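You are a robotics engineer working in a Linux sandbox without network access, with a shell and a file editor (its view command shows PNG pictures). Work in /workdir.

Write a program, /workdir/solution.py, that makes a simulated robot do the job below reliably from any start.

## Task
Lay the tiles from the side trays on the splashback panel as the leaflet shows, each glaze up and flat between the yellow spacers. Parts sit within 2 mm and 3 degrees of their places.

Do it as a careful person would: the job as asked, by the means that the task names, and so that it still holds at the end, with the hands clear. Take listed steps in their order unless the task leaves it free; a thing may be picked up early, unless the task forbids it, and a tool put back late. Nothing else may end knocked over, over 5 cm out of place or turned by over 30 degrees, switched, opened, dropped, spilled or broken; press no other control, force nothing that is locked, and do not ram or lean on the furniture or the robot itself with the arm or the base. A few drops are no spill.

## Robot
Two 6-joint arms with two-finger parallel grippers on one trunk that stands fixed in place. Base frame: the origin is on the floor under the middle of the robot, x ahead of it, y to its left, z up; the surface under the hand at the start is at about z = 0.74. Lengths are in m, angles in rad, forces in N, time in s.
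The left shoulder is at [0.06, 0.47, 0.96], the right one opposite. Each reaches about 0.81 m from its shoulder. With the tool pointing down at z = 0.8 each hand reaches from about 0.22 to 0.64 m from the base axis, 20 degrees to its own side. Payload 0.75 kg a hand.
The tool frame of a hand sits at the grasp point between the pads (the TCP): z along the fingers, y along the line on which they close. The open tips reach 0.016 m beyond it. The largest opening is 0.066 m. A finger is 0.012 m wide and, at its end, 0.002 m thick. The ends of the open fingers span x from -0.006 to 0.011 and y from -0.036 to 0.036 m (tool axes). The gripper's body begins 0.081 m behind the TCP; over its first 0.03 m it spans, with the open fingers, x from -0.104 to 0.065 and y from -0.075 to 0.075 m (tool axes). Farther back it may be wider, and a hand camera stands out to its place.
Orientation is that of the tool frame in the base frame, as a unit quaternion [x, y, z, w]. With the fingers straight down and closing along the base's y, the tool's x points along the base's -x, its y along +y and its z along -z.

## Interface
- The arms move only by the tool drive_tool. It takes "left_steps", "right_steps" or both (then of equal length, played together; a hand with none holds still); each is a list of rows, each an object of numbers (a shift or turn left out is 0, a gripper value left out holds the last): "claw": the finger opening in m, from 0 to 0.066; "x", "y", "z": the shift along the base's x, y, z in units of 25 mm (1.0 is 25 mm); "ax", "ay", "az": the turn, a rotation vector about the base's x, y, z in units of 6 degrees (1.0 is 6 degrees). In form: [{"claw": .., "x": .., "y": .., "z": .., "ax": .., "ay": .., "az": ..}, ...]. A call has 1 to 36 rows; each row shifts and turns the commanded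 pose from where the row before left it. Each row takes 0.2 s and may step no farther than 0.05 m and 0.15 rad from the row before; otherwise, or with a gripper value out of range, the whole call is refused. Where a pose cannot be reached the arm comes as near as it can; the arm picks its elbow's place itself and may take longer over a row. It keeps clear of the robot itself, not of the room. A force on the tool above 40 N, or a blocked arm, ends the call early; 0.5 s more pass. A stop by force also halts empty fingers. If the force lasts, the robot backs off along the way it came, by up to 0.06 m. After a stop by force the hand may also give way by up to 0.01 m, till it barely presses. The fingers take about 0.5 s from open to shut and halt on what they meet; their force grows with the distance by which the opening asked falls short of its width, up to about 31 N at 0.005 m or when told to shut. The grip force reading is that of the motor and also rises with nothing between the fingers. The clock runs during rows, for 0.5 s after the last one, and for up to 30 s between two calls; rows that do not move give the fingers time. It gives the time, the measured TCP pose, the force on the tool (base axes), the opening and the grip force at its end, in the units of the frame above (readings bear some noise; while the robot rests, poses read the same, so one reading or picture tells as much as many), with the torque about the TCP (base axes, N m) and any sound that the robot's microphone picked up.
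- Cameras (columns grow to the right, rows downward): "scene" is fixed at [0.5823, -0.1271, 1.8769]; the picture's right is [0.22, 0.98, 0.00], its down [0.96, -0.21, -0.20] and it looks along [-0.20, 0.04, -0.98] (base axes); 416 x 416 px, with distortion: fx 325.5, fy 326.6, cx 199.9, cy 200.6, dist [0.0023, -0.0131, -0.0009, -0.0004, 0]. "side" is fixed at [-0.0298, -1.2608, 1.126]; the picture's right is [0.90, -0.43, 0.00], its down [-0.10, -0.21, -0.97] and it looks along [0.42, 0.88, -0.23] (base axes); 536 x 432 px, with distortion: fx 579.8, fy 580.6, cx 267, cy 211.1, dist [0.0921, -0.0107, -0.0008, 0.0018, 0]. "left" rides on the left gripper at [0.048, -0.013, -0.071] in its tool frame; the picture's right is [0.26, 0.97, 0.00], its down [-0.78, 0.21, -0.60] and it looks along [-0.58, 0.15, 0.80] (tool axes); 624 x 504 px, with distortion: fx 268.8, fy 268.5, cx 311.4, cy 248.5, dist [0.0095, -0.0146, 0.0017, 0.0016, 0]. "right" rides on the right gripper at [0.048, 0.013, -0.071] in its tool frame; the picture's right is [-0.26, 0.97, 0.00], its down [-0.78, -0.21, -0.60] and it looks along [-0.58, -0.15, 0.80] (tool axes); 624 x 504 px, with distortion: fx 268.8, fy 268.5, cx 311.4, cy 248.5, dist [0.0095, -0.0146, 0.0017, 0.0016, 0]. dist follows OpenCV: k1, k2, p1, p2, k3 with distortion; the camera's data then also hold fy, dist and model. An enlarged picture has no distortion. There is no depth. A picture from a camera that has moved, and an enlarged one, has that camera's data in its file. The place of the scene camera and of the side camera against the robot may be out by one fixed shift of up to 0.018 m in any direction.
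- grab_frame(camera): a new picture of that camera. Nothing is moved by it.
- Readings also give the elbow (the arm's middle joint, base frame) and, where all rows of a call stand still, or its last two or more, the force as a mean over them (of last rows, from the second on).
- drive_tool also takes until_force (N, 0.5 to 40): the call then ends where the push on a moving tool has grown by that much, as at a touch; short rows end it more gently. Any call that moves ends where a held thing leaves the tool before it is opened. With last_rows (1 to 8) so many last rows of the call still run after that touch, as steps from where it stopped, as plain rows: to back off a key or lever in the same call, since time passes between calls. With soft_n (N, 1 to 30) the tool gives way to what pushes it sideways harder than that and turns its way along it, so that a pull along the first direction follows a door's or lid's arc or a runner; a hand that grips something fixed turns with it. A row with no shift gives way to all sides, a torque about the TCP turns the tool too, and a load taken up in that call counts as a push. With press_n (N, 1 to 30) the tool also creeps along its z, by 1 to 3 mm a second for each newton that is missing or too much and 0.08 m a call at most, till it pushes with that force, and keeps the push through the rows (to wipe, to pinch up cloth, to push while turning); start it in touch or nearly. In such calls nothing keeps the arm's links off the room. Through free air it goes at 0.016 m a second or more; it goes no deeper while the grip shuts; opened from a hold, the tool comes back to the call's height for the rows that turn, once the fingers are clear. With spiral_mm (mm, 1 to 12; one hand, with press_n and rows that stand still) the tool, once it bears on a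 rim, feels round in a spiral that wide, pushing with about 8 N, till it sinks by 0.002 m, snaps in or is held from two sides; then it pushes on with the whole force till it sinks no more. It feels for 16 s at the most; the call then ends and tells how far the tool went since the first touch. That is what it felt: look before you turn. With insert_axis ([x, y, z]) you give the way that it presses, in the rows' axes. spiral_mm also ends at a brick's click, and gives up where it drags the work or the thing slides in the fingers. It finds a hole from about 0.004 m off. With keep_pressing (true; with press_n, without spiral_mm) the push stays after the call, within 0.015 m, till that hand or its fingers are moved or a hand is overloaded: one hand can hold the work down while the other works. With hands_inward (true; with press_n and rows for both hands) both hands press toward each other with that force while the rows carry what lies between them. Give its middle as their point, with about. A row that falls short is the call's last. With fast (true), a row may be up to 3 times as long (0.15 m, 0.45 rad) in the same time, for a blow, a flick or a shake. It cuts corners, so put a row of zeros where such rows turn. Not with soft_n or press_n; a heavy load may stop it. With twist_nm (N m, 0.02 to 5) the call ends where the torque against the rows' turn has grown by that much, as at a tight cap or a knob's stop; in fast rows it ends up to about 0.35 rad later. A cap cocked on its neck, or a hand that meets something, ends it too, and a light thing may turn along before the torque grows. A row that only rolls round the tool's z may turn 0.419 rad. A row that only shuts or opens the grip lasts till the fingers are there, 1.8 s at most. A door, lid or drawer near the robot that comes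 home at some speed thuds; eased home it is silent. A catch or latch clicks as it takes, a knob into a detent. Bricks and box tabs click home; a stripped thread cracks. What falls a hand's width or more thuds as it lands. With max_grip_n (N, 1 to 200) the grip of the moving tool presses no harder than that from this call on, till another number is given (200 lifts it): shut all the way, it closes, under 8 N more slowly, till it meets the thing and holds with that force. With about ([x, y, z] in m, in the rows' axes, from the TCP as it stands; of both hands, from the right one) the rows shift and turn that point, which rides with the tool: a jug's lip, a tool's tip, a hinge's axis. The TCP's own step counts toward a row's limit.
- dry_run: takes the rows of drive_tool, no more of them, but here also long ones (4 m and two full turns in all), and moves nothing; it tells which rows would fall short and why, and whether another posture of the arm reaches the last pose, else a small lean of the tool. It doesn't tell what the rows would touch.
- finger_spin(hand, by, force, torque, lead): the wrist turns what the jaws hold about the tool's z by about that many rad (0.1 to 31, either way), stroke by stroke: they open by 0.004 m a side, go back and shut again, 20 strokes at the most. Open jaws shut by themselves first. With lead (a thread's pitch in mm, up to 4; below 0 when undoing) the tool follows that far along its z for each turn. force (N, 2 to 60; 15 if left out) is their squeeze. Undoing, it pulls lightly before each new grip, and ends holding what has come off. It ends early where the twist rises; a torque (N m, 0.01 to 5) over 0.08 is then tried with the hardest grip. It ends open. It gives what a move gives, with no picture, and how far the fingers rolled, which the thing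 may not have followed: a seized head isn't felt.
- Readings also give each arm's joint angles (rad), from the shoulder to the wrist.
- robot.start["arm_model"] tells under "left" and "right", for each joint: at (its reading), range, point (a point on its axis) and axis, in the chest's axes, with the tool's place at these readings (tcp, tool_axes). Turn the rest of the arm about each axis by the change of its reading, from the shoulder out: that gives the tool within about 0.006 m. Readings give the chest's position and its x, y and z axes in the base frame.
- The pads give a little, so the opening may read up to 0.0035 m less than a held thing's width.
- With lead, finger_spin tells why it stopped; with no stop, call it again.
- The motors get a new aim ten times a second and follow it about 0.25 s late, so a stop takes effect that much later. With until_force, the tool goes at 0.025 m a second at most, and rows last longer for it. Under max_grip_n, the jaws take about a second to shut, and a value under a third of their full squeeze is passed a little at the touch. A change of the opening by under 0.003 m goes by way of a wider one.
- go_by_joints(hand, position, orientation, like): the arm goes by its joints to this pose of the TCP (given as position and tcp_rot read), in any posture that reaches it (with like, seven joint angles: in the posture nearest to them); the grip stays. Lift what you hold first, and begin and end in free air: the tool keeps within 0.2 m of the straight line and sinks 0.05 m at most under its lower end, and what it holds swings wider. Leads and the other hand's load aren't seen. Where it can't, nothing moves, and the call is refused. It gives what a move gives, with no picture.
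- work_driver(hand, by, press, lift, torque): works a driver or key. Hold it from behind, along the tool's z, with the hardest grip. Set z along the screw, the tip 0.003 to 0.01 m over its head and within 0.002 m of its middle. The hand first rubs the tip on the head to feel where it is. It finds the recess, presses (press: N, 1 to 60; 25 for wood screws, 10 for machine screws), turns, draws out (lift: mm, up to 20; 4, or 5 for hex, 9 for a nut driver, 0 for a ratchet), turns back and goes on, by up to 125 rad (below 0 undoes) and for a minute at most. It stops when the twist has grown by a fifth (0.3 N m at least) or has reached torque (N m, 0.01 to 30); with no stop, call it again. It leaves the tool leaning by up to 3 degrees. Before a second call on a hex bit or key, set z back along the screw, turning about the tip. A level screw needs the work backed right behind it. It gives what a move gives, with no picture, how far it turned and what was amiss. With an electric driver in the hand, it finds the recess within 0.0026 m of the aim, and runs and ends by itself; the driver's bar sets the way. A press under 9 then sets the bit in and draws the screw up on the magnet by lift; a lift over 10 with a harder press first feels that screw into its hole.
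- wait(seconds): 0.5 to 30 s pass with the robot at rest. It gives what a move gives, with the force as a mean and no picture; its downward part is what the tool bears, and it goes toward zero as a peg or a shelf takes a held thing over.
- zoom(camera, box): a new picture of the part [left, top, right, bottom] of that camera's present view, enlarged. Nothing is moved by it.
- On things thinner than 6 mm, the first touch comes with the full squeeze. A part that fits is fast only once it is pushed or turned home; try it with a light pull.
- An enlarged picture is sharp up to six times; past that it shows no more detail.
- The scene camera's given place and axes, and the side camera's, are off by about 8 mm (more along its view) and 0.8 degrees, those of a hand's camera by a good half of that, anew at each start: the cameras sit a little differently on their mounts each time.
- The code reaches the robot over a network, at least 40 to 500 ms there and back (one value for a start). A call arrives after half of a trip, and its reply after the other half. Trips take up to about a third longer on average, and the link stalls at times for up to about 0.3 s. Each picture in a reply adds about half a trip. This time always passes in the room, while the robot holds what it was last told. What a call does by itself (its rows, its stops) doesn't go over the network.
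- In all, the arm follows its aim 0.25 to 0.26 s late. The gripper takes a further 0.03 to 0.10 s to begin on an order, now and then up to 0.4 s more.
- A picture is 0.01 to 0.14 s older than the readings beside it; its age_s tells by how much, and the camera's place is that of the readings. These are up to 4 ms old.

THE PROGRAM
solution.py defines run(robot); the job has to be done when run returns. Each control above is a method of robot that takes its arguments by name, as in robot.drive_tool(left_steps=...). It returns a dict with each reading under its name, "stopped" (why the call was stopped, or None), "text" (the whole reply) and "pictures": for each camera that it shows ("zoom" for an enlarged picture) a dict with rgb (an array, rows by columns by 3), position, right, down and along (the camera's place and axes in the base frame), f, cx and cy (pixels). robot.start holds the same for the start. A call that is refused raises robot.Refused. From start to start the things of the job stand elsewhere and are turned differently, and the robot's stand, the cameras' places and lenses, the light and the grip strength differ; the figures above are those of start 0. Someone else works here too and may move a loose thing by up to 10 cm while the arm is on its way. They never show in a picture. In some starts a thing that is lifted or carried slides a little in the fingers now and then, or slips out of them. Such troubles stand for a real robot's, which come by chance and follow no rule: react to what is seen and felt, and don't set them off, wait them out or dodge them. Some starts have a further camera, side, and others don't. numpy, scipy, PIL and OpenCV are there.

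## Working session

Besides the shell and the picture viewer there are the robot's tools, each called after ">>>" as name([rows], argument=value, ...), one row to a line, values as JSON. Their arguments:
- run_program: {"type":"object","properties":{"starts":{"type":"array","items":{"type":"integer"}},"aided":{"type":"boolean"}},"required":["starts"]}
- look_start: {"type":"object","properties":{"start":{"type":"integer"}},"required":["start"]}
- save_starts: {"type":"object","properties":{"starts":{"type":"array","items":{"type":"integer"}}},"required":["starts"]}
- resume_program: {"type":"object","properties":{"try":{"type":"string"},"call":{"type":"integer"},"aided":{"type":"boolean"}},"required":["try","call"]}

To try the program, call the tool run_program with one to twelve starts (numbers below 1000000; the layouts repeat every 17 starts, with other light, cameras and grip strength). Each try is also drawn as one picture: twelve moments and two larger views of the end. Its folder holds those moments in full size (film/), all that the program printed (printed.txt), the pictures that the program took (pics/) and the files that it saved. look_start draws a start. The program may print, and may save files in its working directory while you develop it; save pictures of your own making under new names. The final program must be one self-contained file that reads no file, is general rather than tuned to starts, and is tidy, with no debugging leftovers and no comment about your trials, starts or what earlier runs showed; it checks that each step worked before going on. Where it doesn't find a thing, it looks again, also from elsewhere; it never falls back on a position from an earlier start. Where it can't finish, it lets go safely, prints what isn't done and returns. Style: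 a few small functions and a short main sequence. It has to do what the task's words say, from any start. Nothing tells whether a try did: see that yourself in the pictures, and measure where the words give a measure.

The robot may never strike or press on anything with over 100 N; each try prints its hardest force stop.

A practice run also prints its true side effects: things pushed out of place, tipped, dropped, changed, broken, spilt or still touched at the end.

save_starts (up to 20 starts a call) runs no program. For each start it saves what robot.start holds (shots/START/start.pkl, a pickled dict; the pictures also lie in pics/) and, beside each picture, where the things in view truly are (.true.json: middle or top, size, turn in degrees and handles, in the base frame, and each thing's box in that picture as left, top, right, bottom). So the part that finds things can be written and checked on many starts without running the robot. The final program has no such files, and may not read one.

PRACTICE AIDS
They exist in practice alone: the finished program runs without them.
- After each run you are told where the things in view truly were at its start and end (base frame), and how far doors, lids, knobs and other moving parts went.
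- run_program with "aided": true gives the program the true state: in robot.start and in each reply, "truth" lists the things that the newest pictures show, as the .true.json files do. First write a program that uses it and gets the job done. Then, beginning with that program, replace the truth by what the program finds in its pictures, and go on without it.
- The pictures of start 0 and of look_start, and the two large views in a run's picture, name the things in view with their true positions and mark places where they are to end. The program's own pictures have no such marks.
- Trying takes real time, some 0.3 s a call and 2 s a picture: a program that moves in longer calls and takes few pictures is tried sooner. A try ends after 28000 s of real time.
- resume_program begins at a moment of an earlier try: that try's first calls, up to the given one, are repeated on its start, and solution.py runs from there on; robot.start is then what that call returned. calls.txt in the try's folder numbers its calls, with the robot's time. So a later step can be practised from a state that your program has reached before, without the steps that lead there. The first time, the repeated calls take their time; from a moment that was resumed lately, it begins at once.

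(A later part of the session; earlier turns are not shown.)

```bash
cd /workdir; cat src/e_arm.py src/f_site.py
```

```text
# ---------------------------------------------------------------- the arms

SHOULDER = np.array([0.06, 0.47, 0.96])
UPPER_ARM, FOREARM, HAND = 0.3059, 0.300, 0.1997
# Joints: waist, upper arm from the vertical, elbow's bend, forearm's roll, wrist's bend, tool's roll.
LOWEST = np.array([-1.7, -0.9, 0.15, -1.7, 0.3, -2.9])
HIGHEST = np.array([1.7, 1.408, 2.6, 1.7, 2.15, 2.9])
SLACK, BACK_OFF = np.array([[1.5, 19, 3, 3, 3, 3], [4, 21, 9, 9, 9, 9]]) * 1e-3
SAG = np.array([0, 0.024, 0, 0, 0, 0])
CLOSE_VIEW, FINGER_VIEW = [104, 0, 520, 336], [156, 90, 468, 342]


class Trouble(Exception):
    """A step did not work out."""


class ForceStop(Trouble):
    """The arm stopped on its force reading, which the joints' friction alone can raise that far."""


def tool_turn(yaw, lean):
    """Fingers down, closing across the direction yaw and leaning out along it."""
    return rot([0, 0, yaw]) @ rot([0, np.pi - lean, 0])


def finger_lines(width):
    """The outlines of both fingers as the hand's camera sees them, in the tool frame."""
    line = np.array([[12.3, 19.3, -24], [4.3, 1.5, 16], [4.3, 0, 16], [-5.7, 0, 16], [-23.1, 4.8, -34]]) * MM
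    line[:, 1] += width / 2 + 0.1 * MM
    return line[::-1], line * [1, -1, 1]


def fit_fingers(views, widths, T):
    """The tool's pose in the camera's frame, from pictures of the fingers, and the share of edges found."""
    def outline(view, width):
        lines = [np.stack([line[:-1], line[1:]], 1) for line in finger_lines(width)]
        X, _, n = edge_points(view, T, lines, 4.0)
        return X[X[:, 2] > -5 * MM], n[X[:, 2] > -5 * MM]

    steps = np.arange(-18, 18.1, 1.5) * MM
    shifts, score = np.array(list(itertools.product(steps, repeat=3))), 0
    for view, width in zip(views, widths):
        X, n = (part[::3] for part in outline(view, width))
        light = np.minimum(cv2.GaussianBlur(view.rgb[..., 1], (0, 0), 2), np.percentile(view.rgb[..., 1], 50))
        uv = view.px(T, X + shifts[:, None])
        score = score + (sample(light, uv + 5 * n) - sample(light, uv - 5 * n)).mean(1)
    T = prior = T @ pose(shifts[score.argmax()])
    for reach in (12, 6, 3, 2):
        parts = []
        for view, width in zip(views, widths):
            X, n = outline(view, width)
            uv = view.px(T, X)
            offset, height = peaks(*slopes(view.rgb[..., 1], uv, n, reach))
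            parts.append((X, n, uv + offset[:, None] * n, np.clip((height - 8) / 25, 0, 1) * view.sees(uv)))
        X, n, goal, weight = (np.concatenate(part) for part in zip(*parts))
        T, miss = align(views[0], T, X, n, goal, weight, max(reach / 2.5, 0.8), prior, spread(5, 1))
    return T, ((abs(miss) < 1) & (weight > 0.1)).mean()


class Arm:
    """One arm. Its joints come to rest short of their aims, and its camera tells where they really put the tool."""

    def __init__(self, robot, name):
        self.robot, self.name, self.side = robot, name, 1 if name == "left" else -1
        self.shoulder = SHOULDER * [1, self.side, 1]
        self.reading = robot.start
        self.mount = inv(self.read_pose()) @ View(robot.start["pictures"][name]).T
        self.aim, self.way, self.pressed, self.parked = self.q - SAG / 2, np.ones(6), 0.0, False
        self.errors, self.bearings, self.fixes, self.recent = np.zeros(9), [], [], []
        self.tile, self.held, self.least_bend = None, None, 0.0

    def read_pose(self):
        turn = Rotation.from_quat(self.reading[self.name + "_tcp_rot"]).as_matrix()
        return pose(self.reading[self.name + "_position"], turn)

    @property
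    def q(self):
        return self.inverse(self.read_pose())

    @property
    def width(self):
        return self.reading[self.name + "_width"]

    def forward(self, q):
        """The tool's pose at these joint angles, and how it moves with each of them."""
        R, p, joints = np.eye(3), self.shoulder, []
        for angle, axis, length in zip(q, (2, 1, 1, 2, 1, 2), (0, UPPER_ARM, FOREARM, 0, HAND, 0)):
            joints.append((R[:, axis], p))
            R = R @ rot(np.eye(3)[axis] * angle)
            p = p + R[:, 2] * length
        axes, points = np.array(joints).transpose(1, 0, 2)
        return pose(p, R), np.c_[np.cross(axes, p - points), axes].T

    def inverse(self, T):
        """Joint angles for a pose; out of reach, those of the arm stretched toward it."""
        x, y, z = T[:3, 3] - HAND * T[:3, 2] - self.shoulder
        cosine = (x * x + y * y + z * z - UPPER_ARM ** 2 - FOREARM ** 2) / (2 * UPPER_ARM * FOREARM)
        waist, bend = np.arctan2(y, x), np.arccos(np.clip(cosine, -1, 1))
        upper = np.arctan2(np.hypot(x, y), z) - np.arctan2(FOREARM * np.sin(bend), UPPER_ARM + FOREARM * np.cos(bend))
        M = (rot([0, 0, waist]) @ rot([0, upper + bend, 0])).T @ T[:3, :3]
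        return np.array([waist, upper, bend, np.arctan2(M[1, 2], M[0, 2]), np.arccos(np.clip(M[2, 2], -1, 1)),
                         np.arctan2(M[2, 1], -M[2, 0])])

    def solve(self, T):
        """The joint angles that will be read when the tool really is at T."""
        return self.inverse(pose(-self.errors[6:]) @ T) - self.errors[:6]

    def true_pose(self):
        return pose(self.errors[6:]) @ self.forward(self.q + self.errors[:6])[0]

    def room(self, T):
        """How far the joints stay from their limits at T; below 0 if it is out of reach."""
        q = self.solve(T)
        return min((q - LOWEST).min(), (HIGHEST - q).min())

    def tune(self, around):
        """Fits joint offsets and a shift to the places where the tool was seen, above all those near these angles."""
        sigma = np.r_[0.02, 0.03, 0.03, 0.05, 0.05, 0.05, np.ones(3) * 10 * MM]
        for _ in range(3):
            H, g = np.diag(1 / sigma ** 2), -self.errors / sigma ** 2
            for i, (q, seen) in enumerate(self.recent + self.fixes):
                T, J = self.forward(q + self.errors[:6])
                J = np.c_[J, np.eye(6, 3)]
                miss = np.r_[seen[:3, 3] - T[:3, 3] - self.errors[6:], rvec(seen[:3, :3] @ T[:3, :3].T)]
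                w = 1 / (spread(5, 1.5) * ((0.04 if i < len(self.recent) else 0.5) + norm(q - around))) ** 2
                H, g = H + (J.T * w) @ J, g + J.T @ (w * miss)
            self.errors = self.errors + np.linalg.solve(H, g)

    def learn(self, thing, seen):
        """Takes in that a thing of known pose shows at the pose 'seen' in the camera's frame."""
        self.recent.append((self.q, thing @ inv(seen) @ inv(self.mount)))
        self.tune(self.q)

    def forget(self):
        """Drops all that was learnt since the first bearings."""
        self.fixes, self.recent = list(self.bearings), []
        self.tune(self.q)

    def drive(self, aims, claw=None, **options):
        """Moves through these joint angles, one row or more for each."""
        rows, last, self.parked = [], self.forward(self.aim)[0], False
        for aim in np.clip(aims, LOWEST - 0.1, HIGHEST + 0.008):
            T = self.forward(aim)[0]
            step = np.r_[(T[:3, 3] - last[:3, 3]) / 0.025, rvec(T[:3, :3] @ last[:3, :3].T) / (6 * DEG)]
            count = int(max(norm(step[:3]) / 1.9, norm(step[3:]) / 1.4)) + 1
            row = dict(zip(("x", "y", "z", "ax", "ay", "az"), (step / count).tolist()))
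            rows += [row if claw is None else dict(row, claw=float(claw))] * count
            last, self.aim = T, aim
        for first in range(0, len(rows), 36):
            self.reading = self.robot.drive_tool(**{self.name + "_steps": rows[first:first + 36]}, **options)
            why = self.reading["stopped"]
            if why:
                self.aim = self.q - SAG / 2
                if "force" not in why:
                    raise Trouble(why)
                self.least_bend = max(self.least_bend, min(self.q[2] + 0.12, 0.85))
                raise ForceStop(why)

    def park(self):
        """Goes up and aside, out of the way of the other arm and of the scene camera."""
        if not self.parked:
            self.lift(np.clip(0.83 - self.true_pose()[2, 3], 0.01, 0.09))
            self.travel(pose((0.22, 0.74 * self.side, 1.0), tool_turn(45 * DEG * self.side, 0)))
            self.parked = True

    def holds(self):
        return 0.043 < self.width < 0.0495 and self.reading[self.name + "_gripper_force"] > 8

    def blocked(self):
        """Whether the open fingers bear on something."""
        return not self.holds() and self.reading[self.name + "_force"][2] > 19

    def route(self, start, goal):
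        """Poses from start to goal, the wrist on a straight line and the tool no lower than that between its ends."""
        turn = rvec(goal[:3, :3] @ start[:3, :3].T)
        a, b = (apply(T, [0, 0, -HAND]) for T in (start, goal))
        count = int(max(norm(goal[:3, 3] - start[:3, 3]) / 0.035, norm(b - a) / 0.035, norm(turn) / 0.12)) + 1
        path = []
        for t in np.linspace(0, 1, count + 1)[1:]:
            T = pose(a + t * (b - a), rot(t * turn) @ start[:3, :3]) @ pose((0, 0, HAND))
            T[2, 3] = start[2, 3] + t * (goal[2, 3] - start[2, 3])
            path.append(T)
        return path

    def aim_at(self, q, way):
        """What to ask for so that the joints, moving that way, come to rest at q."""
        return q - SAG + way * SLACK

    def absorb(self, q, in_air):
        """Allows from now on for half of what the arm rests off q; near the work, for no more than a light push."""
        aim, wanted, seen = self.forward(self.aim)[0], self.forward(q)[0], self.read_pose()
        shift = (seen - wanted)[:3, 3] / 2
        if not in_air:
            shift[2] = min(shift[2], 4 * MM - self.pressed)
        self.pressed = 0.0 if in_air else self.pressed + shift[2]
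        self.aim = self.inverse(pose(aim[:3, 3] + shift, rot(rvec(seen[:3, :3] @ wanted[:3, :3].T) / 2) @ aim[:3, :3]))

    def descend(self, goal, rise, lead=(), claw=None):
        """Comes down to the goal, each joint taking up its slack from the same side each time; returns the miss."""
        q, above = self.solve(goal), self.solve(raised(goal, rise))
        self.way = np.where(abs(q - above) > 0.08 * rise, np.sign(q - above), self.way)
        back = self.aim_at(above, 0) - self.way * BACK_OFF
        down = [self.aim_at(above + t * (q - above), self.way) for t in (0, 0.5, 1, 1, 1)]
        if not lead:
            back = np.where((above - self.q) * self.way > 0, down[0], back)
        self.drive([*lead, back, back, (back + down[0]) / 2, *down], claw)
        LAGS.append((self.name, len(lead), q, self.way, self.aim, self.q, rise, self.width, self.reading[self.name + "_force"]))  #DBG
        self.absorb(q, in_air=len(lead) > 0)
        return (self.true_pose() - goal)[:3, 3]

    def settle(self, goal, tries=1, rise=7 * MM):
        """Comes down to the goal, and does so again while the joints stick short of it or slide past it."""
        for _ in range(tries):
            try:
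                miss = self.descend(goal, rise)
            except ForceStop:
                say("FORCE STOP", self.reading["stopped"], self.q)  #DBG
                miss = self.descend(goal, rise)
            if abs(miss).max() < 1.3 * MM or self.blocked():
                return

    def travel(self, goal, claw=None):
        """Goes across to a pose above the work."""
        hub = pose((0.42, 0.32 * self.side, 0.9), tool_turn(0, 0))
        above = raised(goal, 5 * MM)
        path = self.route(self.true_pose(), above)
        if min(map(self.room, path[:-1] or path)) < -0.03:
            path = self.route(self.true_pose(), hub) + self.route(hub, above)
        start = [self.solve(T) for T in path]
        for fix in self.recent[-1:]:
            self.fixes = [old for old in self.fixes if norm(old[0] - fix[0]) > 0.2] + [fix]
        self.recent = []
        self.tune(self.solve(goal))
        change = self.solve(above) - start[-1]
        lead = [self.aim_at(q + change * (i + 1) / len(start), -np.eye(6)[1]) for i, q in enumerate(start)]
        self.descend(goal, 5 * MM, lead, claw)

    def follow(self, poses):
        """Goes through poses that lie on a short straight line."""
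        path, length = [self.solve(T) for T in poses], norm((poses[-1] - poses[0])[:3, 3])
        way = np.where(abs(path[-1] - path[0]) > 0.08 * length, np.sign(path[-1] - path[0]), self.way)
        self.drive([self.aim_at(q, way) for q in path])

    def lift(self, height):
        self.follow([raised(self.true_pose(), z) for z in (0, min(height, 8 * MM), min(height, 20 * MM), height)])

    def grip(self, claw, **options):
        self.drive([self.aim] * 2, claw, **options)

    def look(self, box=CLOSE_VIEW):
        """A picture of the hand's camera, with the fingers masked and the camera where it is believed to be."""
        reply = self.robot.zoom(camera=self.name, box=box) if box else self.robot.grab_frame(camera=self.name)
        view = View(reply["pictures"]["zoom" if box else self.name], gain_of(self.robot, self.name))
        view.T = self.true_pose() @ self.mount
        for line in finger_lines(self.width):
            uv = view.px(inv(self.mount), line)
            uv[[0, -1]] += 4 * (uv[[0, -1]] - uv[[1, -2]])
            cv2.fillPoly(view.hidden, [uv.round().astype(np.int32)], 1)
        view.hidden = cv2.dilate(view.hidden, np.ones((9, 9)))
        return view

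    def calibrate(self):
        """Finds how the camera sits on the hand from the outlines of the fingers; tells whether that worked."""
        views, widths = [], []
        for claw in (0.03, 0.06):
            self.drive([self.aim] * 4, claw)
            views.append(self.look(FINGER_VIEW))
            views[-1].hidden[:] = 0
            widths.append(self.width)
        T, share = fit_fingers(views, widths, inv(self.mount))
        if share > 0.7:
            self.mount = inv(T)
        return share > 0.7


# ---------------------------------------------------------------- the site

FROM_AFAR, FROM_NEAR, IN_HAND = range(3)
BARE = "bare"
TRAY_PITCH, RIM_Z = 0.072, 0.752
# Overlapping parts of the table for the scene camera to look at: x, y and radius.
AROUND_PANEL = (0.6, -0.41, 0.31), (0.38, -0.4, 0.29), (0.32, 0, 0.25), (0.38, 0.37, 0.27), (0.56, 0.38, 0.28)


def outside(T, X, half=HALF):
    """How far points lie outside the outline of a tile, or of another rectangle, at T."""
    return (abs(apply(inv(T), X)[..., :2]) - half).max(-1)


def apart(a, b):
    return norm(a[:2, 3] - b[:2, 3])


def tray_around(places):
    """The pose of a tray and the half lengths of its rim, from the grid of tiles in it."""
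    centres, turns = np.array([T[:3, 3] for T in places]), np.exp(4j * np.array([yaw_of(T) for T in places]))
    yaw = np.angle(np.median(turns.real) + 1j * np.median(turns.imag)) / 4
    T = flat(*centres.mean(0)[:2], TRAY_Z, yaw)
    return T, np.sqrt(3 * apply(inv(T), centres)[:, :2].var(0) + (TRAY_PITCH / 2) ** 2) + 0.01


def colour_from_afar(glaze):
    """What a tile seems to be from the colour of its top over that of a white one."""
    blueness = glaze[2] / glaze[0]
    return BARE if blueness < 0.88 else "blue" if blueness > 1.2 else "white" if glaze.mean() > 0.8 else "black"


class Tile:
    """A tile not yet laid. One that is stray has left its place in the tray, and is examined before it is gripped."""

    def __init__(self, place, colour, stray=False, steep=False):
        self.place, self.shown, self.colour, self.known = place, place, colour, FROM_AFAR
        self.stray, self.steep, self.examined = stray, steep, False
        self.failed, self.unclear, self.strokes = [], 0, 0

    @property
    def face_down(self):
        return self.colour == BARE

    def take_over(self, old):
        """Keeps what was known of this tile; how it lies, only if it has not stirred."""
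        turn = abs(np.sin(2 * yaw_of(inv(old.shown) @ self.shown)))
        self.colour, self.known, self.stray = old.colour, old.known, old.stray or turn > 0.25
        self.failed, self.unclear, self.strokes = old.failed, old.unclear, old.strokes
        if old.examined and turn < 0.12 and apart(old.shown, self.shown) < 2.5 * MM:
            self.place, self.examined = old.place, True


class Site:
    """What is known of the panel and the tiles."""

    def __init__(self, robot):
        self.robot, self.panel, self.trays, self.loose, self.shown = robot, None, [], [], {}
        self.laid = {(r, c) for r in range(5) for c in range(8) if r > 2 or c > 5}
        self.colours, self.clutter, self.fresh, self.patience = {}, None, False, 30

    def laid_poses(self):
        return [cell_pose(cell) for cell in self.laid]

    def obstacles(self, but=None):
        return [self.panel @ T for T in self.laid_poses()] + [t.place for t in self.loose if t is not but]

    def off_panel(self, X):
        middle = np.array([2.5, 4]) * PITCH
        return outside(self.panel @ flat(*middle, 0), X, middle + 0.015)

    def over_panel(self, X, margin=0.0):
        return self.off_panel(X) < margin

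    def off_rims(self, X):
        return np.min([np.ones(X.shape[:-1])] + [abs(outside(T, X, half)) for T, half in self.trays], 0)

    def elbow_room(self, tile, X):
        """How far points lie from the panel, the trays' rims and all tiles but this one."""
        gaps = [outside(t.place, X) for t in self.loose if t is not tile]
        return np.min(gaps + [self.off_panel(X), self.off_rims(X)], 0)

    def overview(self, middle, radius):
        """An enlarged picture of the scene camera around a point."""
        whole = View(self.robot.start["pictures"]["scene"])
        half = min(whole.f[0] * radius / apply(inv(whole.T), middle)[2], whole.size.min() / 2)
        uv = np.clip(whole.px(inv(whole.T), middle), half, whole.size - half)
        box = [int(a) for a in np.r_[uv - half, uv + half]]
        return View(self.robot.zoom(camera="scene", box=box)["pictures"]["zoom"], gain_of(self.robot, "scene"))

    def locate_panel(self):
        windows = (0.52, -0.03, 0.27), (0.5, -0.06, 0.21), (0.52, 0, 0.36), (0.5, 0.1, 0.25), (0.5, -0.2, 0.25)
        for x, y, radius in windows:
            self.panel = find_panel(self.overview([x, y, BED_Z], radius))
            if self.panel is not None:
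                return
        raise Trouble("the panel was not found")

    def squares(self, view, middle, radius):
        """Score, place and colour of the tiles that a picture shows around a point of the table."""
        found, base = [], inv(view.T)
        for place, score in find_squares(view, base @ middle, radius, step=1.5 * MM):
            place = middle @ place
            above = view.on_plane(base, view.px(base @ place, [[0, 0, THICK]]), BED_Z + THICK)[0]
            if self.over_panel(above):
                place[:3, 3] = above - [0, 0, THICK]
            if view.sees(view.px(base @ place, ring(HALF, THICK))).all():
                found.append((score, place, glaze_of(view, base @ place)))
        rec("survey", view, found=list(found))  #DBG
        return found

    def steep_tiles(self, views, white, others):
        """Tiles that stand or lean, told by their bare upper edges; x points to the side with more room to lie down."""
        def room(T):
            return min([0.1] + [apart(T, t.place) for t in others if self.cell_under(t.place) is None])

        x, y = np.mgrid[0.22:0.8:MM, -0.66:0.66:MM]
        bare, tiles = bare_mask(views, white, np.dstack([x, y, np.full_like(x, TABLE_Z + 2 * HALF)])), []
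        if self.clutter is None:
            self.clutter = cv2.dilate(bare, np.ones((5, 5)))
        bare = cv2.morphologyEx(bare & ~self.clutter, cv2.MORPH_OPEN, np.ones((3, 3)))
        for outline in cv2.findContours(bare, cv2.RETR_EXTERNAL, cv2.CHAIN_APPROX_SIMPLE)[0]:
            (column, row), size, degrees = cv2.minAreaRect(outline)
            edge = flat(x[0, 0] + row * MM, y[0, 0] + column * MM, TRAY_Z, (90 * (size[0] < size[1]) - degrees) * DEG)
            if 36 < max(size) < 64 and min(size) < 42 and room(edge) > 0.033:
                sides = edge @ flat(0.035, 0, 0), edge @ flat(-0.035, 0, 0, np.pi)
                side = max(sides, key=lambda T: room(T) - self.over_panel(T[:3, 3]))
                place = side @ pose((-(15 + min(size) / 2) * MM, 0, 0))
                tiles.append(Tile(place, BARE if min(size) > 24 else "white", stray=True, steep=True))
        return tiles

    def all_tiles(self):
        """The tiles that the scene camera shows on the panel and around it, laid or not."""
        middle, views, found, tiles = apply(self.panel, [2 * PITCH, 4 * PITCH, 0]), [], [], []
        for x, y, radius in (*middle[:2], 0.29), *AROUND_PANEL:
            views.append(self.overview([x, y, TRAY_Z], radius))
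            found += self.squares(views[-1], flat(x, y, TRAY_Z), radius)
        white = np.median([glaze for *_, glaze in found] or [1], 0)
        for score, place, glaze in sorted(found, key=lambda f: -f[0]):
            if all(apart(place, tile.place) > 0.03 for tile in tiles):
                tiles.append(Tile(place, colour_from_afar(glaze / white)))
                tiles[-1].glaze, tiles[-1].score = glaze / white, score  #DBG
        steep = self.steep_tiles(views, white, tiles)
        for t in steep: t.glaze, t.score = np.ones(3), -1; say("STEEP", len(tiles), twist(t.place)[[0, 1, 5]] * [1e3, 1e3, 57.3])  #DBG
        return tiles + steep if len(tiles) < 40 else tiles

    def cell_under(self, place):
        """The cell that a tile seems to fill, if any."""
        T = inv(self.panel) @ place
        cell = tuple(int(i) for i in T[:2, 3] // PITCH)
        square = abs(np.sin(2 * yaw_of(T))) < 0.15 and apart(T, cell_pose(cell)) < 6 * MM
        return cell if square and 0 <= cell[0] < 5 and 0 <= cell[1] < 8 else None

    def survey(self):
        """Lists the loose tiles anew, keeping what was learnt of those that have not moved."""
        tiles, before, first = self.all_tiles(), self.loose, not self.shown
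        self.shown = {self.cell_under(t.place): t.colour for t in tiles}
        self.loose = [t for t in tiles if self.cell_under(t.place) not in self.laid]
        for side in (-1, 1) if first else ():
            places = [t.place for t in self.loose if t.place[1, 3] * side > 0.1]
            self.trays += [tray_around(places)] if places else []
        moved = []
        for tile in [] if first else self.loose:
            old = next((t for t in before if apart(tile.place, t.shown) < 8 * MM and t.steep == tile.steep), None)
            if old is None:
                tile.stray = True
                moved.append(tile)
            else:
                tile.take_over(old)
                before.remove(old)
        if len(moved) == len(before) == 1 and not (moved[0].face_down or before[0].face_down):
            moved[0].colour, moved[0].known = before[0].colour, min(before[0].known, FROM_NEAR)
        self.fresh = True
        say("survey", len(self.loose), " ".join("%s%s(%.2f %.2f %.2f)" % (t.colour[:3], "*%.3f,%.3f" % tuple(t.place[:2, 3]) * int(t.stray), t.score, t.glaze.mean(), t.glaze[2] / t.glaze[0]) for t in self.loose if first or t.stray), "unshown", [c for c in self.laid if c not in self.shown])  #DBG

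    def open_cells(self):
        return [cell for cell in self.colours if cell not in self.laid]

    def enter(self, tile, cell):
        self.loose.remove(tile)
        self.laid.add(cell)

    def tiles_for(self, colour):
        """The loose tiles of a colour or, failing those, the ones whose colour is hidden or may have been mistaken."""
        needed, found = [self.colours[cell] for cell in self.open_cells()], [t.colour for t in self.loose]
        doubtful = [t for t in self.loose if t.known < IN_HAND and found.count(t.colour) > needed.count(t.colour)]
        ranks = {t: 2 + t.known for t in doubtful}
        ranks.update({t: int(t.face_down) for t in self.loose if t.face_down or t.colour == colour})
        return [t for t in ranks if ranks[t] + t.unclear == min(rank + u.unclear for u, rank in ranks.items())]

    def free_spot(self, but=None, gap=0.058, across=(0, -0.04, 0.04, -0.08, 0.08)):
        """A place on the table in front of the panel, clear of the loose tiles."""
        spots = [flat(apply(self.panel, [0, 4 * PITCH, 0])[0] - gap, y, TABLE_Z) for y in across]
        return max(spots, key=lambda T: min([0.075] + [apart(T, t.place) for t in self.loose if t is not but]))

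    def turning_pose(self, tile, side):
        """A tile just above a free spot, tipped so far past upright that it will fall onto its other face."""
        spot = self.free_spot(tile, 0.125, side * np.array([0.05, 0.09, 0]))
        return spot @ flat(0, 0, 0.055, side * 66 * DEG) @ pose(R=rot([0, 108 * DEG, 0]))
```

```bash
cd /workdir; cat src/g_plan.py
```

```text
# ---------------------------------------------------------------- planning

GRIP_DEPTH, CARRY_Z, BRACKET = 5 * MM, BED_Z + 28 * MM, 13 * MM
GRIPPER_BODY = [[x, k * half, -0.081] for x, half in ((0.065, 0.075), (-0.104, 0.03)) for k in (-1, 0, 1)]


def grip_pose(lean, back):
    """The tool in a tile's frame: the fingertips just below its top, and back from its middle by so much."""
    R = tool_turn(0, lean)
    lowest, pinch = R @ [4.3 * MM, 0, TIP_Z], R @ [(-0.7 + 5 * min(1, lean / (25 * DEG))) * MM, 0, TIP_Z]
    return pose((-back - pinch[0], 0, THICK - GRIP_DEPTH - lowest[2]), R)


def grip_depth(grip):
    return THICK - apply(grip, [[4.3 * MM, 0, TIP_Z], [-5.7 * MM, 0, TIP_Z]])[:, 2].min()


# Each grip with what it costs: the more the tool leans and the farther back it holds, the farther the tile reaches.
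GRIPS = [(abs(lean - 18) / 10 + (max(lean - 36, 0) / 8) ** 2 + abs(back) / 6, grip_pose(lean * DEG, back * MM))
         for lean in (0, 8, 14, 18, 22, 26, 30, 34, 38, 42, 45, 48) for back in (0, 7, 13, -13)]
GRIPS.sort(key=lambda grip: grip[0])


def hover_over(place, grip):
    return raised(place @ grip @ pose((0, 0, -0.025)), 0.025)


def carry_rise(place):
    """How far a tile has to rise to clear the panel."""
    return max(CARRY_Z - apply(place, ring(HALF, 0))[:, 2].min(), 0.02)


def tipped(place, roll):
    """A tile tipped sideways about its lower edge, which brings the wrist nearer to the shoulder."""
    edge = pose((0, -np.sign(roll) * HALF, 0))
    return place @ edge @ pose(R=rot([roll, 0, 0])) @ inv(edge)


def fits(site, arm, T, spare=0.0):
    """Whether the arm reaches a pose near the work and so much beyond it, with the gripper's body clear of the work."""
    out = (T[:3, 3] - arm.shoulder) * [1, 1, 0]
    if min(arm.room(pose(spare * out / norm(out)) @ T), arm.room(raised(T, 0.04))) < 0:
        return False
    body = apply(T, GRIPPER_BODY)
    return (body[:, 2] > np.where(site.over_panel(body), BED_Z, TRAY_Z) + THICK + 4 * MM).all()


def least_roll(site, arm, goal, grip, most, spare=0.0):
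    """The least that a tile has to be tipped at the goal for the arm to reach it, or None."""
    rolls = -arm.side * np.arange(0, most + DEG, 2 * DEG)
    return next((roll for roll in rolls if fits(site, arm, tipped(goal, roll) @ grip, spare)), None)


def crowding(site, tile, place, grip):
    """How far the panel, a rim or other tiles reach into the room that the fingers need beside a tile, in mm."""
    x, beside = apply(grip, [0, 0, TIP_Z])[0], np.arange(1, 13)
    X = apply(place, [[[x + dx * MM, side * (HALF + (d + 0.45 * up) * MM), THICK - GRIP_DEPTH + up * MM]
                       for dx in (-9, 0, 9) for side in (-1, 1) for up in (0, 8, 16)] for d in beside])
    blocked = site.over_panel(X) & (X[..., 2] < BED_Z) | site.over_panel(X, BRACKET) & (X[..., 2] < TABLE_Z + BRACKET)
    blocked |= (site.off_rims(X) < 2 * MM) & (X[..., 2] < RIM_Z)
    for other in site.obstacles(tile):
        if apart(other, place) < 0.09:
            blocked |= (outside(other, X) < 0) & (apply(inv(other), X)[..., 2] < THICK - MM)
    return (13 - beside[blocked.any(1)]).max(initial=0)


def way_out(site, tile, place, grip):
    """The shift that frees a tile which is hemmed in or could not be gripped, the best one not yet tried; or None."""
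    turns, middle = np.arange(8) * np.pi / 4, place[:3, 3]
    shifts = 0.022 * np.c_[np.cos(turns), np.sin(turns), 0 * turns] @ rot([0, 0, yaw_of(place)]).T
    gains = site.elbow_room(tile, middle + shifts) - site.elbow_room(tile, middle)
    best = np.argsort(-gains)[tile.strokes % 3]
    hemmed_in = crowding(site, tile, place, grip) > 6 and gains[best] > 6 * MM
    return shifts[best] if tile.strokes < hemmed_in + len(tile.failed) // 2 and not site.over_panel(middle) else None


def strain(arm, T):
    """What a pose costs for a nearly straight elbow, which makes the arm inexact and its force reading high."""
    bend = arm.solve(T)[2]
    return 15 * max(0.72 - bend, 0) + 40 * max(arm.least_bend - bend, 0)


def pick_cost(site, arm, tile, place, grip):
    """What it costs to grip a tile from this side; a side from which that has failed costs more."""
    yaw = yaw_of(place)
    if abs(yaw) > 2.3 or not fits(site, arm, place @ grip, 9 * MM) or arm.room(hover_over(place, grip)) <= 0:
        return np.inf
    cost = strain(arm, place @ grip) + 0.4 * abs(yaw) + 1.5 * crowding(site, tile, place, grip) + 10 * abs(place[2, 1])
    return cost + 8 * sum(abs(np.cos(yaw - failed)) > 0.7 for failed in tile.failed)


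def best_move(site, arm, tile, goal):
    """The cheapest way for one arm to take a tile to the goal: cost, the tile's pose as gripped, and the grip."""
    best = np.inf, None, None
    for cost, grip in GRIPS:
        roll = least_roll(site, arm, raised(goal, 3 * MM), grip, 6 * DEG, 9 * MM) if cost < best[0] else None
        if roll is None:
            continue
        end = raised(tipped(goal, roll) @ grip, carry_rise(goal))
        cost += abs(roll) / (2 * DEG) + strain(arm, tipped(goal, roll) @ grip)
        for quarter in range(4):
            place = tile.place @ flat(0, 0, 0, quarter * np.pi / 2)
            total, start = cost + pick_cost(site, arm, tile, place, grip), raised(place @ grip, carry_rise(place))
            if total < best[0] and min(map(arm.room, arm.route(start, end))) > 0:
                best = total, place, grip
    return best


def next_move(site, arms, cell, colour):
    """Chooses arm, tile and grip, and tells whether the tile can go straight on or has to be set down on the way."""
    goal, spot, options = site.panel @ cell_pose(cell), site.free_spot(), []
    onward = min(best_move(site, arm, Tile(spot, colour), goal)[0] for arm in arms)
    in_the_way = [t for t in site.loose if site.over_panel(t.place[:3, 3], 0.01)]
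    wanted = site.tiles_for(colour)
    blockers = [t for t in in_the_way if outside(goal, t.place[:3, 3]) < 0.03]
    for tile in blockers or [t for t in in_the_way if len(t.failed) + 2 * t.unclear < 5] or wanted:
        urge = 12 * tile.stray - 12 * tile.unclear + 6 * min(norm(tile.place[:2, 3] - arm.shoulder[:2]) for arm in arms)
        moves = []
        if tile in wanted or tile.face_down:
            moves += [(arm, site.turning_pose(tile, arm.side) if tile.face_down else goal, 0) for arm in arms]
        if apart(tile.place, spot) > 0.1 or tile.known < IN_HAND or tile.failed or tile in in_the_way:
            moves += [(arm, spot, min(onward, 20) + 5) for arm in arms]
        for arm, target, extra in moves:
            cost, place, grip = best_move(site, arm, tile, target)
            options.append((cost + extra - urge, arm, tile, place, grip, target is not spot))
    cost, *move = min(options, key=lambda option: option[0], default=[np.inf])
    if cost == np.inf:
        raise Trouble("no %s tile can be brought to its place" % colour)
    return move
```

```bash
cd /workdir; cat src/h_job.py
```

```text
# ---------------------------------------------------------------- handling

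OPEN, LOOSE, SHUT = 0.058, 0.0508, 0.040
BISCUIT = np.array([1, 0.94, 0.74])
# What a tray's rim or the panel's edge may hide of a tile behind it, as another tile in that tile's frame.
SCREEN = pose((-2 * HALF, 0, 8 * MM))
# How far a tile may be expected off its pose: in a firm grip, sliding in the grip, and between the spacers.
FIRM = np.array([0.15 * MM] * 3 + [0.2 * DEG] * 3)
SLIDING = np.array([4 * MM, 0.2 * MM, 3 * MM, 0.6 * DEG, 6 * DEG, 0.4 * DEG])
SEATED = np.array([0.7 * MM] * 3 + [0.4 * DEG, 0.4 * DEG, 0.6 * DEG])


def corner_misses(place, T):
    """How far the lower corners of a tile at T lie from those of a tile at the place, in the place's axes."""
    return apply(inv(place) @ T, ring(HALF, 0)) - ring(HALF, 0)


def sight_panel(site, arm, view, near, others=()):
    """Finds the spacers and joints around a point of the panel, corrects the arm by them and returns the panel seen."""
    guess, laid = inv(view.T) @ site.panel, site.laid_poses()
    fitted = fit_panel(view, guess, laid, others, near)
    if fitted[1] < 0.85:
        starts = [guess @ pose((x, y, 0)) for x, y in itertools.product((0, -6 * MM, 6 * MM), repeat=2)]
        starts.append(match_spacers(view, guess, laid + list(others), near, 0.02))
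        fitted = max((fit_panel(view, start, laid, others, near) for start in starts), key=lambda f: f[1])
    T, share = fitted
    view.note = "panel %.2f %s" % (share, getattr(view, "shares", 0))  #DBG
    if share < 0.65:
        rec("nopanel", view, PT=T, guess=inv(view.T) @ site.panel, tiles=laid + list(others), near=near); say(view.note)  #DBG
        raise Trouble("the spacers were not seen")
    arm.learn(site.panel, T)
    return T


def side_colour(view, T):
    """A tile's colour from the near rim of its glaze, where no lamp is mirrored, against the biscuit below it."""
    side = np.linspace([-HALF, -0.6 * HALF, 0], [-HALF, 0.6 * HALF, 0], 30)
    rim, body = (np.median(sample(view.rgb, view.px(T, side + [0, 0, z * MM])), 0) + 1 for z in (8.1, 4.5))
    top = glaze_of(view, T)
    view.note2 = rim.round(), body.round(), top.round()  #DBG
    if top[2] / top[0] < min(0.85, 1.13 * body[2] / body[0]):
        return BARE
    red, green, blue = rim / body * BISCUIT
    return "blue" if blue - (red + green) / 2 > 0.22 else "white" if green > 1.03 else "black"


def make_out(site, arm, tile, place, grip):
    """Looks at a tile from one side after the other till it shows clearly; returns the picture and its pose in it."""
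    for turn in (0, 1, -1):
        side = place @ flat(0, 0, 0, turn * np.pi / 2)
        lookout = raised(hover_over(side, grip), 0.01 + 0.015 * (tile.unclear % 3))
        if turn and (abs(yaw_of(side)) > 2.3 or arm.room(lookout) < 0):
            continue
        arm.travel(lookout, OPEN)
        view = arm.look(None)
        others = [inv(view.T) @ T for T in site.obstacles(tile) if apart(T, place) > 0.04]
        T, share = hunt_tile(view, inv(view.T) @ side, others, (12 * DEG, 26 * DEG, 42 * DEG), tile.face_down)
        rec("examine", view, T0=inv(view.T) @ side, T=T, colour=tile.colour); say(" examine %d %.2f" % (turn, share), twist(inv(side) @ view.T @ T) * U6)  #DBG
        if share > max(0.86 - 0.08 * tile.unclear, 0.72):
            return view, T
    tile.unclear += 1
    raise Trouble("a stray tile was not made out")


def examine(site, arm, tile, place, grip):
    """Looks how a stray tile lies; one that has come to lie in a cell of its colour counts as laid."""
    view, T = make_out(site, arm, tile, place, grip)
    if site.over_panel(place[:3, 3]):
        near = apply(inv(site.panel), place[:3, 3])
        view.T = site.panel @ inv(sight_panel(site, arm, view, near, [inv(site.panel) @ view.T @ T]))
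    tile.place, tile.examined = view.T @ T, True
    say("  on panel", twist(inv(site.panel) @ tile.place) * U6)  #DBG
    cell = site.cell_under(tile.shown)
    if cell in site.open_cells() and tile.colour == site.colours[cell]:
        from_the_front = raised(site.panel @ cell_pose(cell) @ grip, 0.03)
        if arm.room(from_the_front) > 0:
            arm.travel(from_the_front)
        if is_seated(site, arm, cell):
            site.enter(tile, cell)


def spot_tile(site, arm, tile, place, grip):
    """Goes above the tile, finds it and corrects the arm by it."""
    arm.travel(hover_over(place, grip), OPEN)
    view = arm.look(None)
    guess = inv(view.T) @ place
    T, share = hunt_tile(view, guess, (), (), tile.face_down)
    if share < 0.8 and tile.stray:
        screened, better = hunt_tile(view, guess, [guess @ SCREEN], (), tile.face_down)
        say(" screened %.2f %.2f" % (share, better))  #DBG
        T, share = (screened, better) if better > 0.88 else (T, share)
    off, unknown = twist(inv(guess) @ T), min(norm(q - arm.q) for q, _ in arm.fixes)
    rec("spot", view, T0=guess, T=T, colour=0); say(" spot %.2f" % share, off * U6, "%.2f" % unknown)  #DBG
    moved = norm(off[:2]) > (10 + 15 * unknown) * MM and not site.fresh
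    if share < 0.7 or moved or norm(off[3:]) > 10 * DEG:
        raise Trouble("a tile is not where it was")
    arm.learn(place, T)
    site.fresh = False


def sight_tile(site, arm, tile, place):
    """Finds the tile between the fingers and corrects the arm by it; returns the picture and the tile's pose in it."""
    view = arm.look()
    neighbours = [inv(place) @ T for T in site.obstacles(tile) if 0.04 < apart(T, place) < 0.1]
    guess = inv(view.T) @ place
    T, share = fit_tile(view, guess, neighbours, spread(2, 1.2), 18, tile.face_down)
    for screens, sigma, reach in ([], spread(4, 4), 40), ([SCREEN], spread(3, 1.2), 28):
        if share < 0.75:
            other, better = fit_tile(view, guess, neighbours + screens, sigma, reach, tile.face_down)
            say(" wide %d %.2f %.2f" % (len(screens), share, better), twist(inv(guess) @ other) * U6)  #DBG
            if better > 0.88 and norm(twist(inv(guess) @ other)[3:]) < 7 * DEG:
                T, share = other, better
    rec("pick", view, T0=inv(view.T) @ place, T=T, colour=tile.colour); say(" pick %.2f" % share, twist(inv(view.T @ T) @ place) * U6, side_colour(view, T), *view.note2, arm.reading[arm.name + "_force"])  #DBG
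    if share < 0.65:
        raise Trouble("a tile was lost from sight")
    arm.learn(place, T)
    return view, T


def approach(site, arm, tile, place, grip):
    """Brings the open fingers just above a tile; tells whether its colour has only now been seen from near."""
    tile.examined = False
    spot_tile(site, arm, tile, place, grip)
    arm.settle(raised(place @ grip, 0.011))
    view, T = sight_tile(site, arm, tile, place)
    tile.examined = tile.stray
    if tile.known > FROM_AFAR or tile.stray:
        return False
    tile.colour, tile.known = side_colour(view, T), FROM_NEAR
    return True


def reach_down(site, arm, tile, place, grip):
    """Brings the open fingers down beside a tile; returns the tool's pose as seen, in the tile's frame."""
    for leeway in (1.5 * MM, 2 * MM, 2.5 * MM):
        arm.settle(place @ grip, 4)
        reached = inv(arm.mount @ sight_tile(site, arm, tile, place)[1])
        if apart(reached, grip) < 2.5 * MM and abs(reached[2, 3] - grip[2, 3]) < leeway:
            return reached
        if arm.blocked():
            break
    raise Trouble("the fingers did not get down beside a tile")


def pick(site, arm, tile, place, grip):
    """Grips the tile under the fingers by the top of two sides, and lifts it."""
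    taken = twist(inv(grip) @ reach_down(site, arm, tile, place, grip)) * [1, 0, 1, 0, 1, 0]
    arm.tile, arm.held = tile, inv(grip @ untwist(taken) @ arm.mount)
    arm.grip(SHUT)
    if not arm.holds():
        arm.grip(OPEN)
        raise Trouble("the fingers did not close on a tile")
    arm.lift(carry_rise(place))
    view = arm.look()
    arm.held = held_tile(arm, view, FIRM * [2, 3, 2, 3, 2, 3])
    tile.colour, tile.known, tile.failed = side_colour(view, arm.held), IN_HAND, []


def held_tile(arm, view, sigma=FIRM):
    """The pose of the held tile in the camera's frame: as before, unless the picture shows that it slid."""
    if not arm.holds():
        raise Trouble("a tile slipped out of the fingers")
    T, share = fit_tile(view, arm.held, (), sigma, 6, arm.tile.face_down)
    slid, better = fit_tile(view, arm.held, (), SLIDING, 45, arm.tile.face_down) if share < 0.9 else (T, 0)
    in_place = border_shows(view, T @ OVER if arm.tile.face_down else T)
    if better > max(share + 0.15, 0.9 if in_place else 0):
        T, share = slid, better
    rec("held", view, T0=arm.held, T=T, colour=0); say("  held %.2f %.2f" % (share, better), twist(inv(arm.held) @ T) * U6, "depth %.1f" % (grip_depth(inv(arm.mount @ T)) * 1e3), arm.width)  #DBG
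    if share < 0.4 and not in_place:
        raise Trouble("the held tile was not seen")
    return T


def set_down(site, arm):
    """Leaves the held tile on the table."""
    tile, spot = arm.tile, site.free_spot(arm.tile)
    goal = spot @ inv(arm.mount @ arm.held)
    arm.travel(raised(goal, carry_rise(spot)))
    arm.settle(raised(goal, -2 * MM), rise=0.015)
    arm.grip(OPEN)
    tile.place = tile.shown = spot
    tile.stray, tile.examined, tile.steep = True, True, False
    arm.lift(0.05)


def turn_over(site, arm):
    """Lets the held tile tip over onto the table, and looks where it has come to lie."""
    goal = site.turning_pose(arm.tile, arm.side) @ inv(arm.mount @ arm.held)
    arm.lift(0.025)
    arm.travel(raised(goal, 0.04))
    arm.settle(goal, rise=0.015)
    rec("turn", arm.look(None)); say(" turn", twist(inv(goal) @ arm.true_pose()) * U6, arm.q, arm.reading[arm.name + "_force"])  #DBG
    arm.grip(OPEN)
    site.loose.remove(arm.tile)
    arm.lift(0.05)
    arm.park()
    site.survey()


def stroke_down(site, arm, tile):
    """Strokes across the upper edge of a steep tile with the shut fingers, so that it lies down."""
    tile.strokes += 1
    tips = apply(tile.shown, np.linspace([-0.045, 0, 0], [0.02, 0, 0], 9))
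    tips[:, 2] = BED_Z + THICK + 6 * MM * site.over_panel(tips, 0.01).any()
    outward = np.arctan2(*(tips[0] - arm.shoulder)[1::-1])
    for lean in (10, 25, 40, 50):
        path = [pose(X, tool_turn(outward, lean * DEG)) @ pose((0, 0, -TIP_Z)) for X in tips]
        if all(fits(site, arm, T, 9 * MM) for T in path):
            arm.travel(raised(path[0], 0.03), 4 * MM)
            arm.settle(path[0], 2)
            rec("tip", arm.look(None)); say("TIP", arm.name, lean, (arm.true_pose() - path[0])[:3, 3] * 1e3, tips[0] * 1e3, arm.reading[arm.name + "_force"])  #DBG
            arm.follow(path)
            rec("tip", arm.look(None)); say(" tipped", (arm.true_pose() - path[-1])[:3, 3] * 1e3, arm.reading[arm.name + "_force"])  #DBG
            return


def drag(site, arm, tile, place, grip, shift):
    """Drags a tile aside, with the fingertips pressing on its top."""
    tile.strokes, tile.examined = tile.strokes + 1, False
    spot_tile(site, arm, tile, place, grip)
    top = raised(place, GRIP_DEPTH) @ grip
    arm.grip(0.02)
    arm.settle(raised(top, -3 * MM), rise=0.015)
    rec("tip", arm.look(None)); say("DRAG", shift * 1e3, (arm.true_pose() - top)[:3, 3] * 1e3, arm.reading[arm.name + "_force"])  #DBG
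    arm.follow([pose(t * shift) @ raised(top, -7 * MM) for t in np.linspace(0, 1, 6)])
    rec("tip", arm.look(None)); say(" dragged", (arm.true_pose() - top)[:3, 3] * 1e3, arm.reading[arm.name + "_force"])  #DBG


def is_seated(site, arm, cell):
    """Looks whether a tile lies flat in the cell: its edges have to fit that about as well as any tilted pose."""
    view, C = arm.look(), cell_pose(cell)
    panel = sight_panel(site, arm, view, C[:3, 3], [C])
    neighbours = [inv(C) @ T for T in site.laid_poses()]
    T, share = fit_tile(view, panel @ C, neighbours, SEATED, 10)
    tilted_share = fit_tile(view, panel @ C, neighbours, spread(3, 4))[1]
    rec("laid", view, T=panel, H=T, colour=0, cell=cell, laid=site.laid_poses()); say(" laid %.2f %.2f" % (share, tilted_share), view.note, twist(inv(panel @ C) @ T) * U6, side_colour(view, T))  #DBG
    return share > max(0.7, tilted_share - 0.15) and abs(corner_misses(panel @ C, T)).max() < 1.6 * MM


def sight_held(site, arm, cell, place):
    """How far the held tile's lower corners are seen to be beside and above a place over the cell."""
    view = arm.look()
    now = held_tile(arm, view)
    if norm(twist(inv(arm.held) @ now) / FIRM) > 4:
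        arm.held = now
    panel = sight_panel(site, arm, view, cell_pose(cell)[:3, 3], [inv(site.panel) @ view.T @ now])
    misses = corner_misses(panel @ place, now) @ place[:3, :3].T
    LOG.pop(); rec("lay", view, T=panel, H=now, colour=0, cell=cell, laid=site.laid_poses()); say(" lay z %.1f roll %.0f" % (place[2, 3] * 1e3, place[2, 1] / DEG), view.note, twist(inv(panel @ place) @ now) * U6, "aside %.2f above %.1f" % (abs(misses[:, :2]).max() * 1e3, misses[:, 2].max() * 1e3), arm.reading[arm.name + "_force"], "%.3f" % arm.q[1])  #DBG
    return abs(misses[:, :2]).max(), misses[:, 2].max()


def lower_into(site, arm, cell):
    """Lowers the held tile step by step, till it is seen to be between the spacers."""
    C, roll = cell_pose(cell), 0.0
    for step in range(12):
        grip = inv(arm.mount @ arm.held)
        low = max(grip_depth(grip) - 1.8 * MM, 2.5 * MM)
        needed = least_roll(site, arm, raised(site.panel @ C, low), grip, 12 * DEG, 4 * MM if step < 3 else 0)
        if needed is None or low > 6 * MM:
            raise Trouble("a tile cannot be laid as it is held")
        roll = max(roll, needed, key=abs)
        place = tipped(raised(C, (CARRY_Z - BED_Z, 0.012, low)[min(step, 2)]), roll)
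        if step == 0:
            arm.travel(site.panel @ place @ grip)
        else:
            arm.settle(site.panel @ place @ grip, min(step, 2))
        aside, above = sight_held(site, arm, cell, place)
        if step > 1 and (aside < 0.8 * MM and above < 3 * MM or aside < 1.1 * MM and low + above < 4.2 * MM):
            return
    raise Trouble("a tile did not go between the spacers")


def lay(site, arm, cell):
    lower_into(site, arm, cell)
    arm.grip(LOOSE)
    arm.lift(0.025)
    if not is_seated(site, arm, cell):
        raise Trouble("a tile does not lie flat")
    site.enter(arm.tile, cell)


# ---------------------------------------------------------------- the job

def check_camera(site, arm):
    """Finds how the hand's camera sits, with the bare table behind the fingers."""
    front = site.free_spot()[0, 3]
    for dx, y, z in ((-0.08, 0.1, 0.83), (-0.06, 0.16, 0.86), (-0.1, 0.02, 0.82)):
        arm.travel(pose((max(front + dx, 0.27), y * arm.side, z), tool_turn(0, 0)))
        if arm.calibrate():
            return
    raise Trouble("the fingers of the %s hand were not seen" % arm.name)


def take_bearings(site, arm):
    """Finds where the hand really is by the whole pattern of the spacers, while no new tile covers them."""
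    for row, column, height in ((0, 3 + arm.side, 0.10), (-1, 3 + 2 * arm.side, 0.08), (1, 3 + arm.side, 0.09)):
        arm.travel(site.panel @ cell_pose((row, column)) @ pose((0, 0, height), tool_turn(0, 28 * DEG)))
        view, near = arm.look(None), cell_pose((1, column))[:3, 3]
        view.T = site.panel @ inv(match_spacers(view, inv(view.T) @ site.panel, site.laid_poses(), near, 0.061))
        try:
            sight_panel(site, arm, view, near)
        except Trouble:
            continue
        say("first fix", arm.name, view.note, arm.errors * 1e3)  #DBG
        arm.bearings = list(arm.recent)
        return arm.park()
    raise Trouble("the %s hand's camera did not find the panel" % arm.name)


def search_closely(site, arm, colour):
    """Looks over the table with the hand's camera for a tile that the scene camera does not show."""
    for x, y in ((0.42, 0.48), (0.54, 0.48), (0.66, 0.48), (0.66, 0.31), (0.53, 0.31), (0.4, 0.3), (0.35, 0.1)):
        middle = flat(x, y * arm.side, TRAY_Z)
        arm.travel(middle @ pose((-0.1, 0, 0.17), tool_turn(0, 22 * DEG)), OPEN)
        for _, place, _ in site.squares(arm.look(None), middle, 0.15):
            say("  close", twist(place)[:2] * 1e3, "%.0f" % min(apart(place, other) * 1e3 for other in site.obstacles()))  #DBG
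            if all(apart(place, other) > 0.045 for other in site.obstacles()):
                site.loose.append(Tile(place, colour, stray=True))
    arm.park()


def leaflet(site):
    """The cells and their colours in the leaflet's order (white row, band, white row), each row from the middle out."""
    blue_first = site.shown.get((1, 6)) == "blue" != site.shown.get((1, 7))
    band = ["blue", "black"] if blue_first else ["black", "blue"]
    columns = sorted(range(6), key=lambda column: abs((site.panel @ cell_pose((2, column)))[1, 3]))
    return {(row, column): band[column % 2] if row == 1 else "white" for row in (2, 1, 0) for column in columns}


def bring_tile(site, arms, cell):
    """One move toward filling a cell."""
    arm, tile, place, grip, direct = next_move(site, arms, cell, site.colours[cell])
    wanted = BARE if tile.face_down else site.colours[cell]
    say("MOVE", cell, wanted, arm.name, "direct" if direct else "stage", twist(place)[[0, 1, 5]] * [1e3, 1e3, 57.3], "lean %.0f back %.0f" % (np.arccos(-grip[2, 2]) / DEG, apply(grip, [0.004, 0, TIP_Z])[0] * -1e3), "t", max(a.reading["clock"] for a in arms))  #DBG
    for other in arms:
        if other is not arm:
            other.park()
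    if tile.steep and tile.strokes <= tile.unclear + len(tile.failed) // 2:
        stroke_down(site, arm, tile)
        return look_again(site, arms, site.colours[cell])
    if tile.stray and not tile.examined:
        return examine(site, arm, tile, place, grip)
    shift = way_out(site, tile, place, grip)
    if shift is not None:
        drag(site, arm, tile, place, grip, shift)
        return look_again(site, arms, site.colours[cell])
    tile.failed.append(yaw_of(place))
    if approach(site, arm, tile, place, grip) and tile.colour != wanted and not site.over_panel(place[:3, 3], 0.01):
        tile.failed = []
        return arm.lift(0.03)
    pick(site, arm, tile, place, grip)
    if not direct or tile.colour != wanted:
        set_down(site, arm)
    elif tile.face_down:
        turn_over(site, arm)
    else:
        lay(site, arm, cell)


def clear_hands(site, arms):
    """Empties the hands and takes them out of the way."""
    for arm, _ in itertools.product(arms, range(3)):
        with contextlib.suppress(Trouble):
            if arm.holds():
                arm.lift(0.025)
                set_down(site, arm)
            arm.park()


def look_again(site, arms, colour):
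    """Finds the tiles anew: with the scene camera and, if that shows none for this colour, with those of the hands."""
    clear_hands(site, arms)
    site.survey()
    for arm in () if site.tiles_for(colour) else arms:
        with contextlib.suppress(Trouble):
            search_closely(site, arm, colour)


def fill(site, arms, cell):
    """Brings a tile into the cell, trying again where a step fails."""
    failures = 0
    for _ in range(16):
        if cell in site.laid or failures > 6:
            return
        try:
            bring_tile(site, arms, cell)
        except Trouble as trouble:  #DBG
            say("TROUBLE", trouble, max(a.reading["clock"] for a in arms))  #DBG
#REL        except Trouble:
            failures, site.patience = failures + 1, site.patience - 1
            if site.patience < 0:
                raise
            look_again(site, arms, site.colours[cell])
            for arm in arms if failures % 3 == 0 else ():
                arm.forget()


def lay_all(site, arms):
    """Fills the cells in their order, and goes over them again while the scene camera shows an open one."""
    for _ in range(3):
        for cell in site.open_cells():
            fill(site, arms, cell)
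        clear_hands(site, arms)
        site.survey()
        if site.loose:
            site.laid -= set(site.colours) - set(site.shown)
        if not site.open_cells():
            return


def run(robot):
    site, arms = Site(robot), [Arm(robot, "right"), Arm(robot, "left")]
    try:
        clear_hands(site, arms)
        site.locate_panel()
        say("panel", twist(site.panel) * U6)  #DBG
        for arm in arms:
            check_camera(site, arm)
            take_bearings(site, arm)
        site.survey()
        site.colours = leaflet(site)
        lay_all(site, arms)
    except (Trouble, robot.Refused) as trouble:
        clear_hands(site, arms)
        print("Not done: %d tiles are not laid, as %s." % (40 - len(site.laid), trouble))
    for cell in site.open_cells():
        print("Not done: the %s tile of row %d, column %d." % (site.colours[cell], *cell))
    print("laid", len(site.laid) - 22); rec("end", site.overview(apply(site.panel, [.08, .16, 0]), .2)); dump()  #DBG
```

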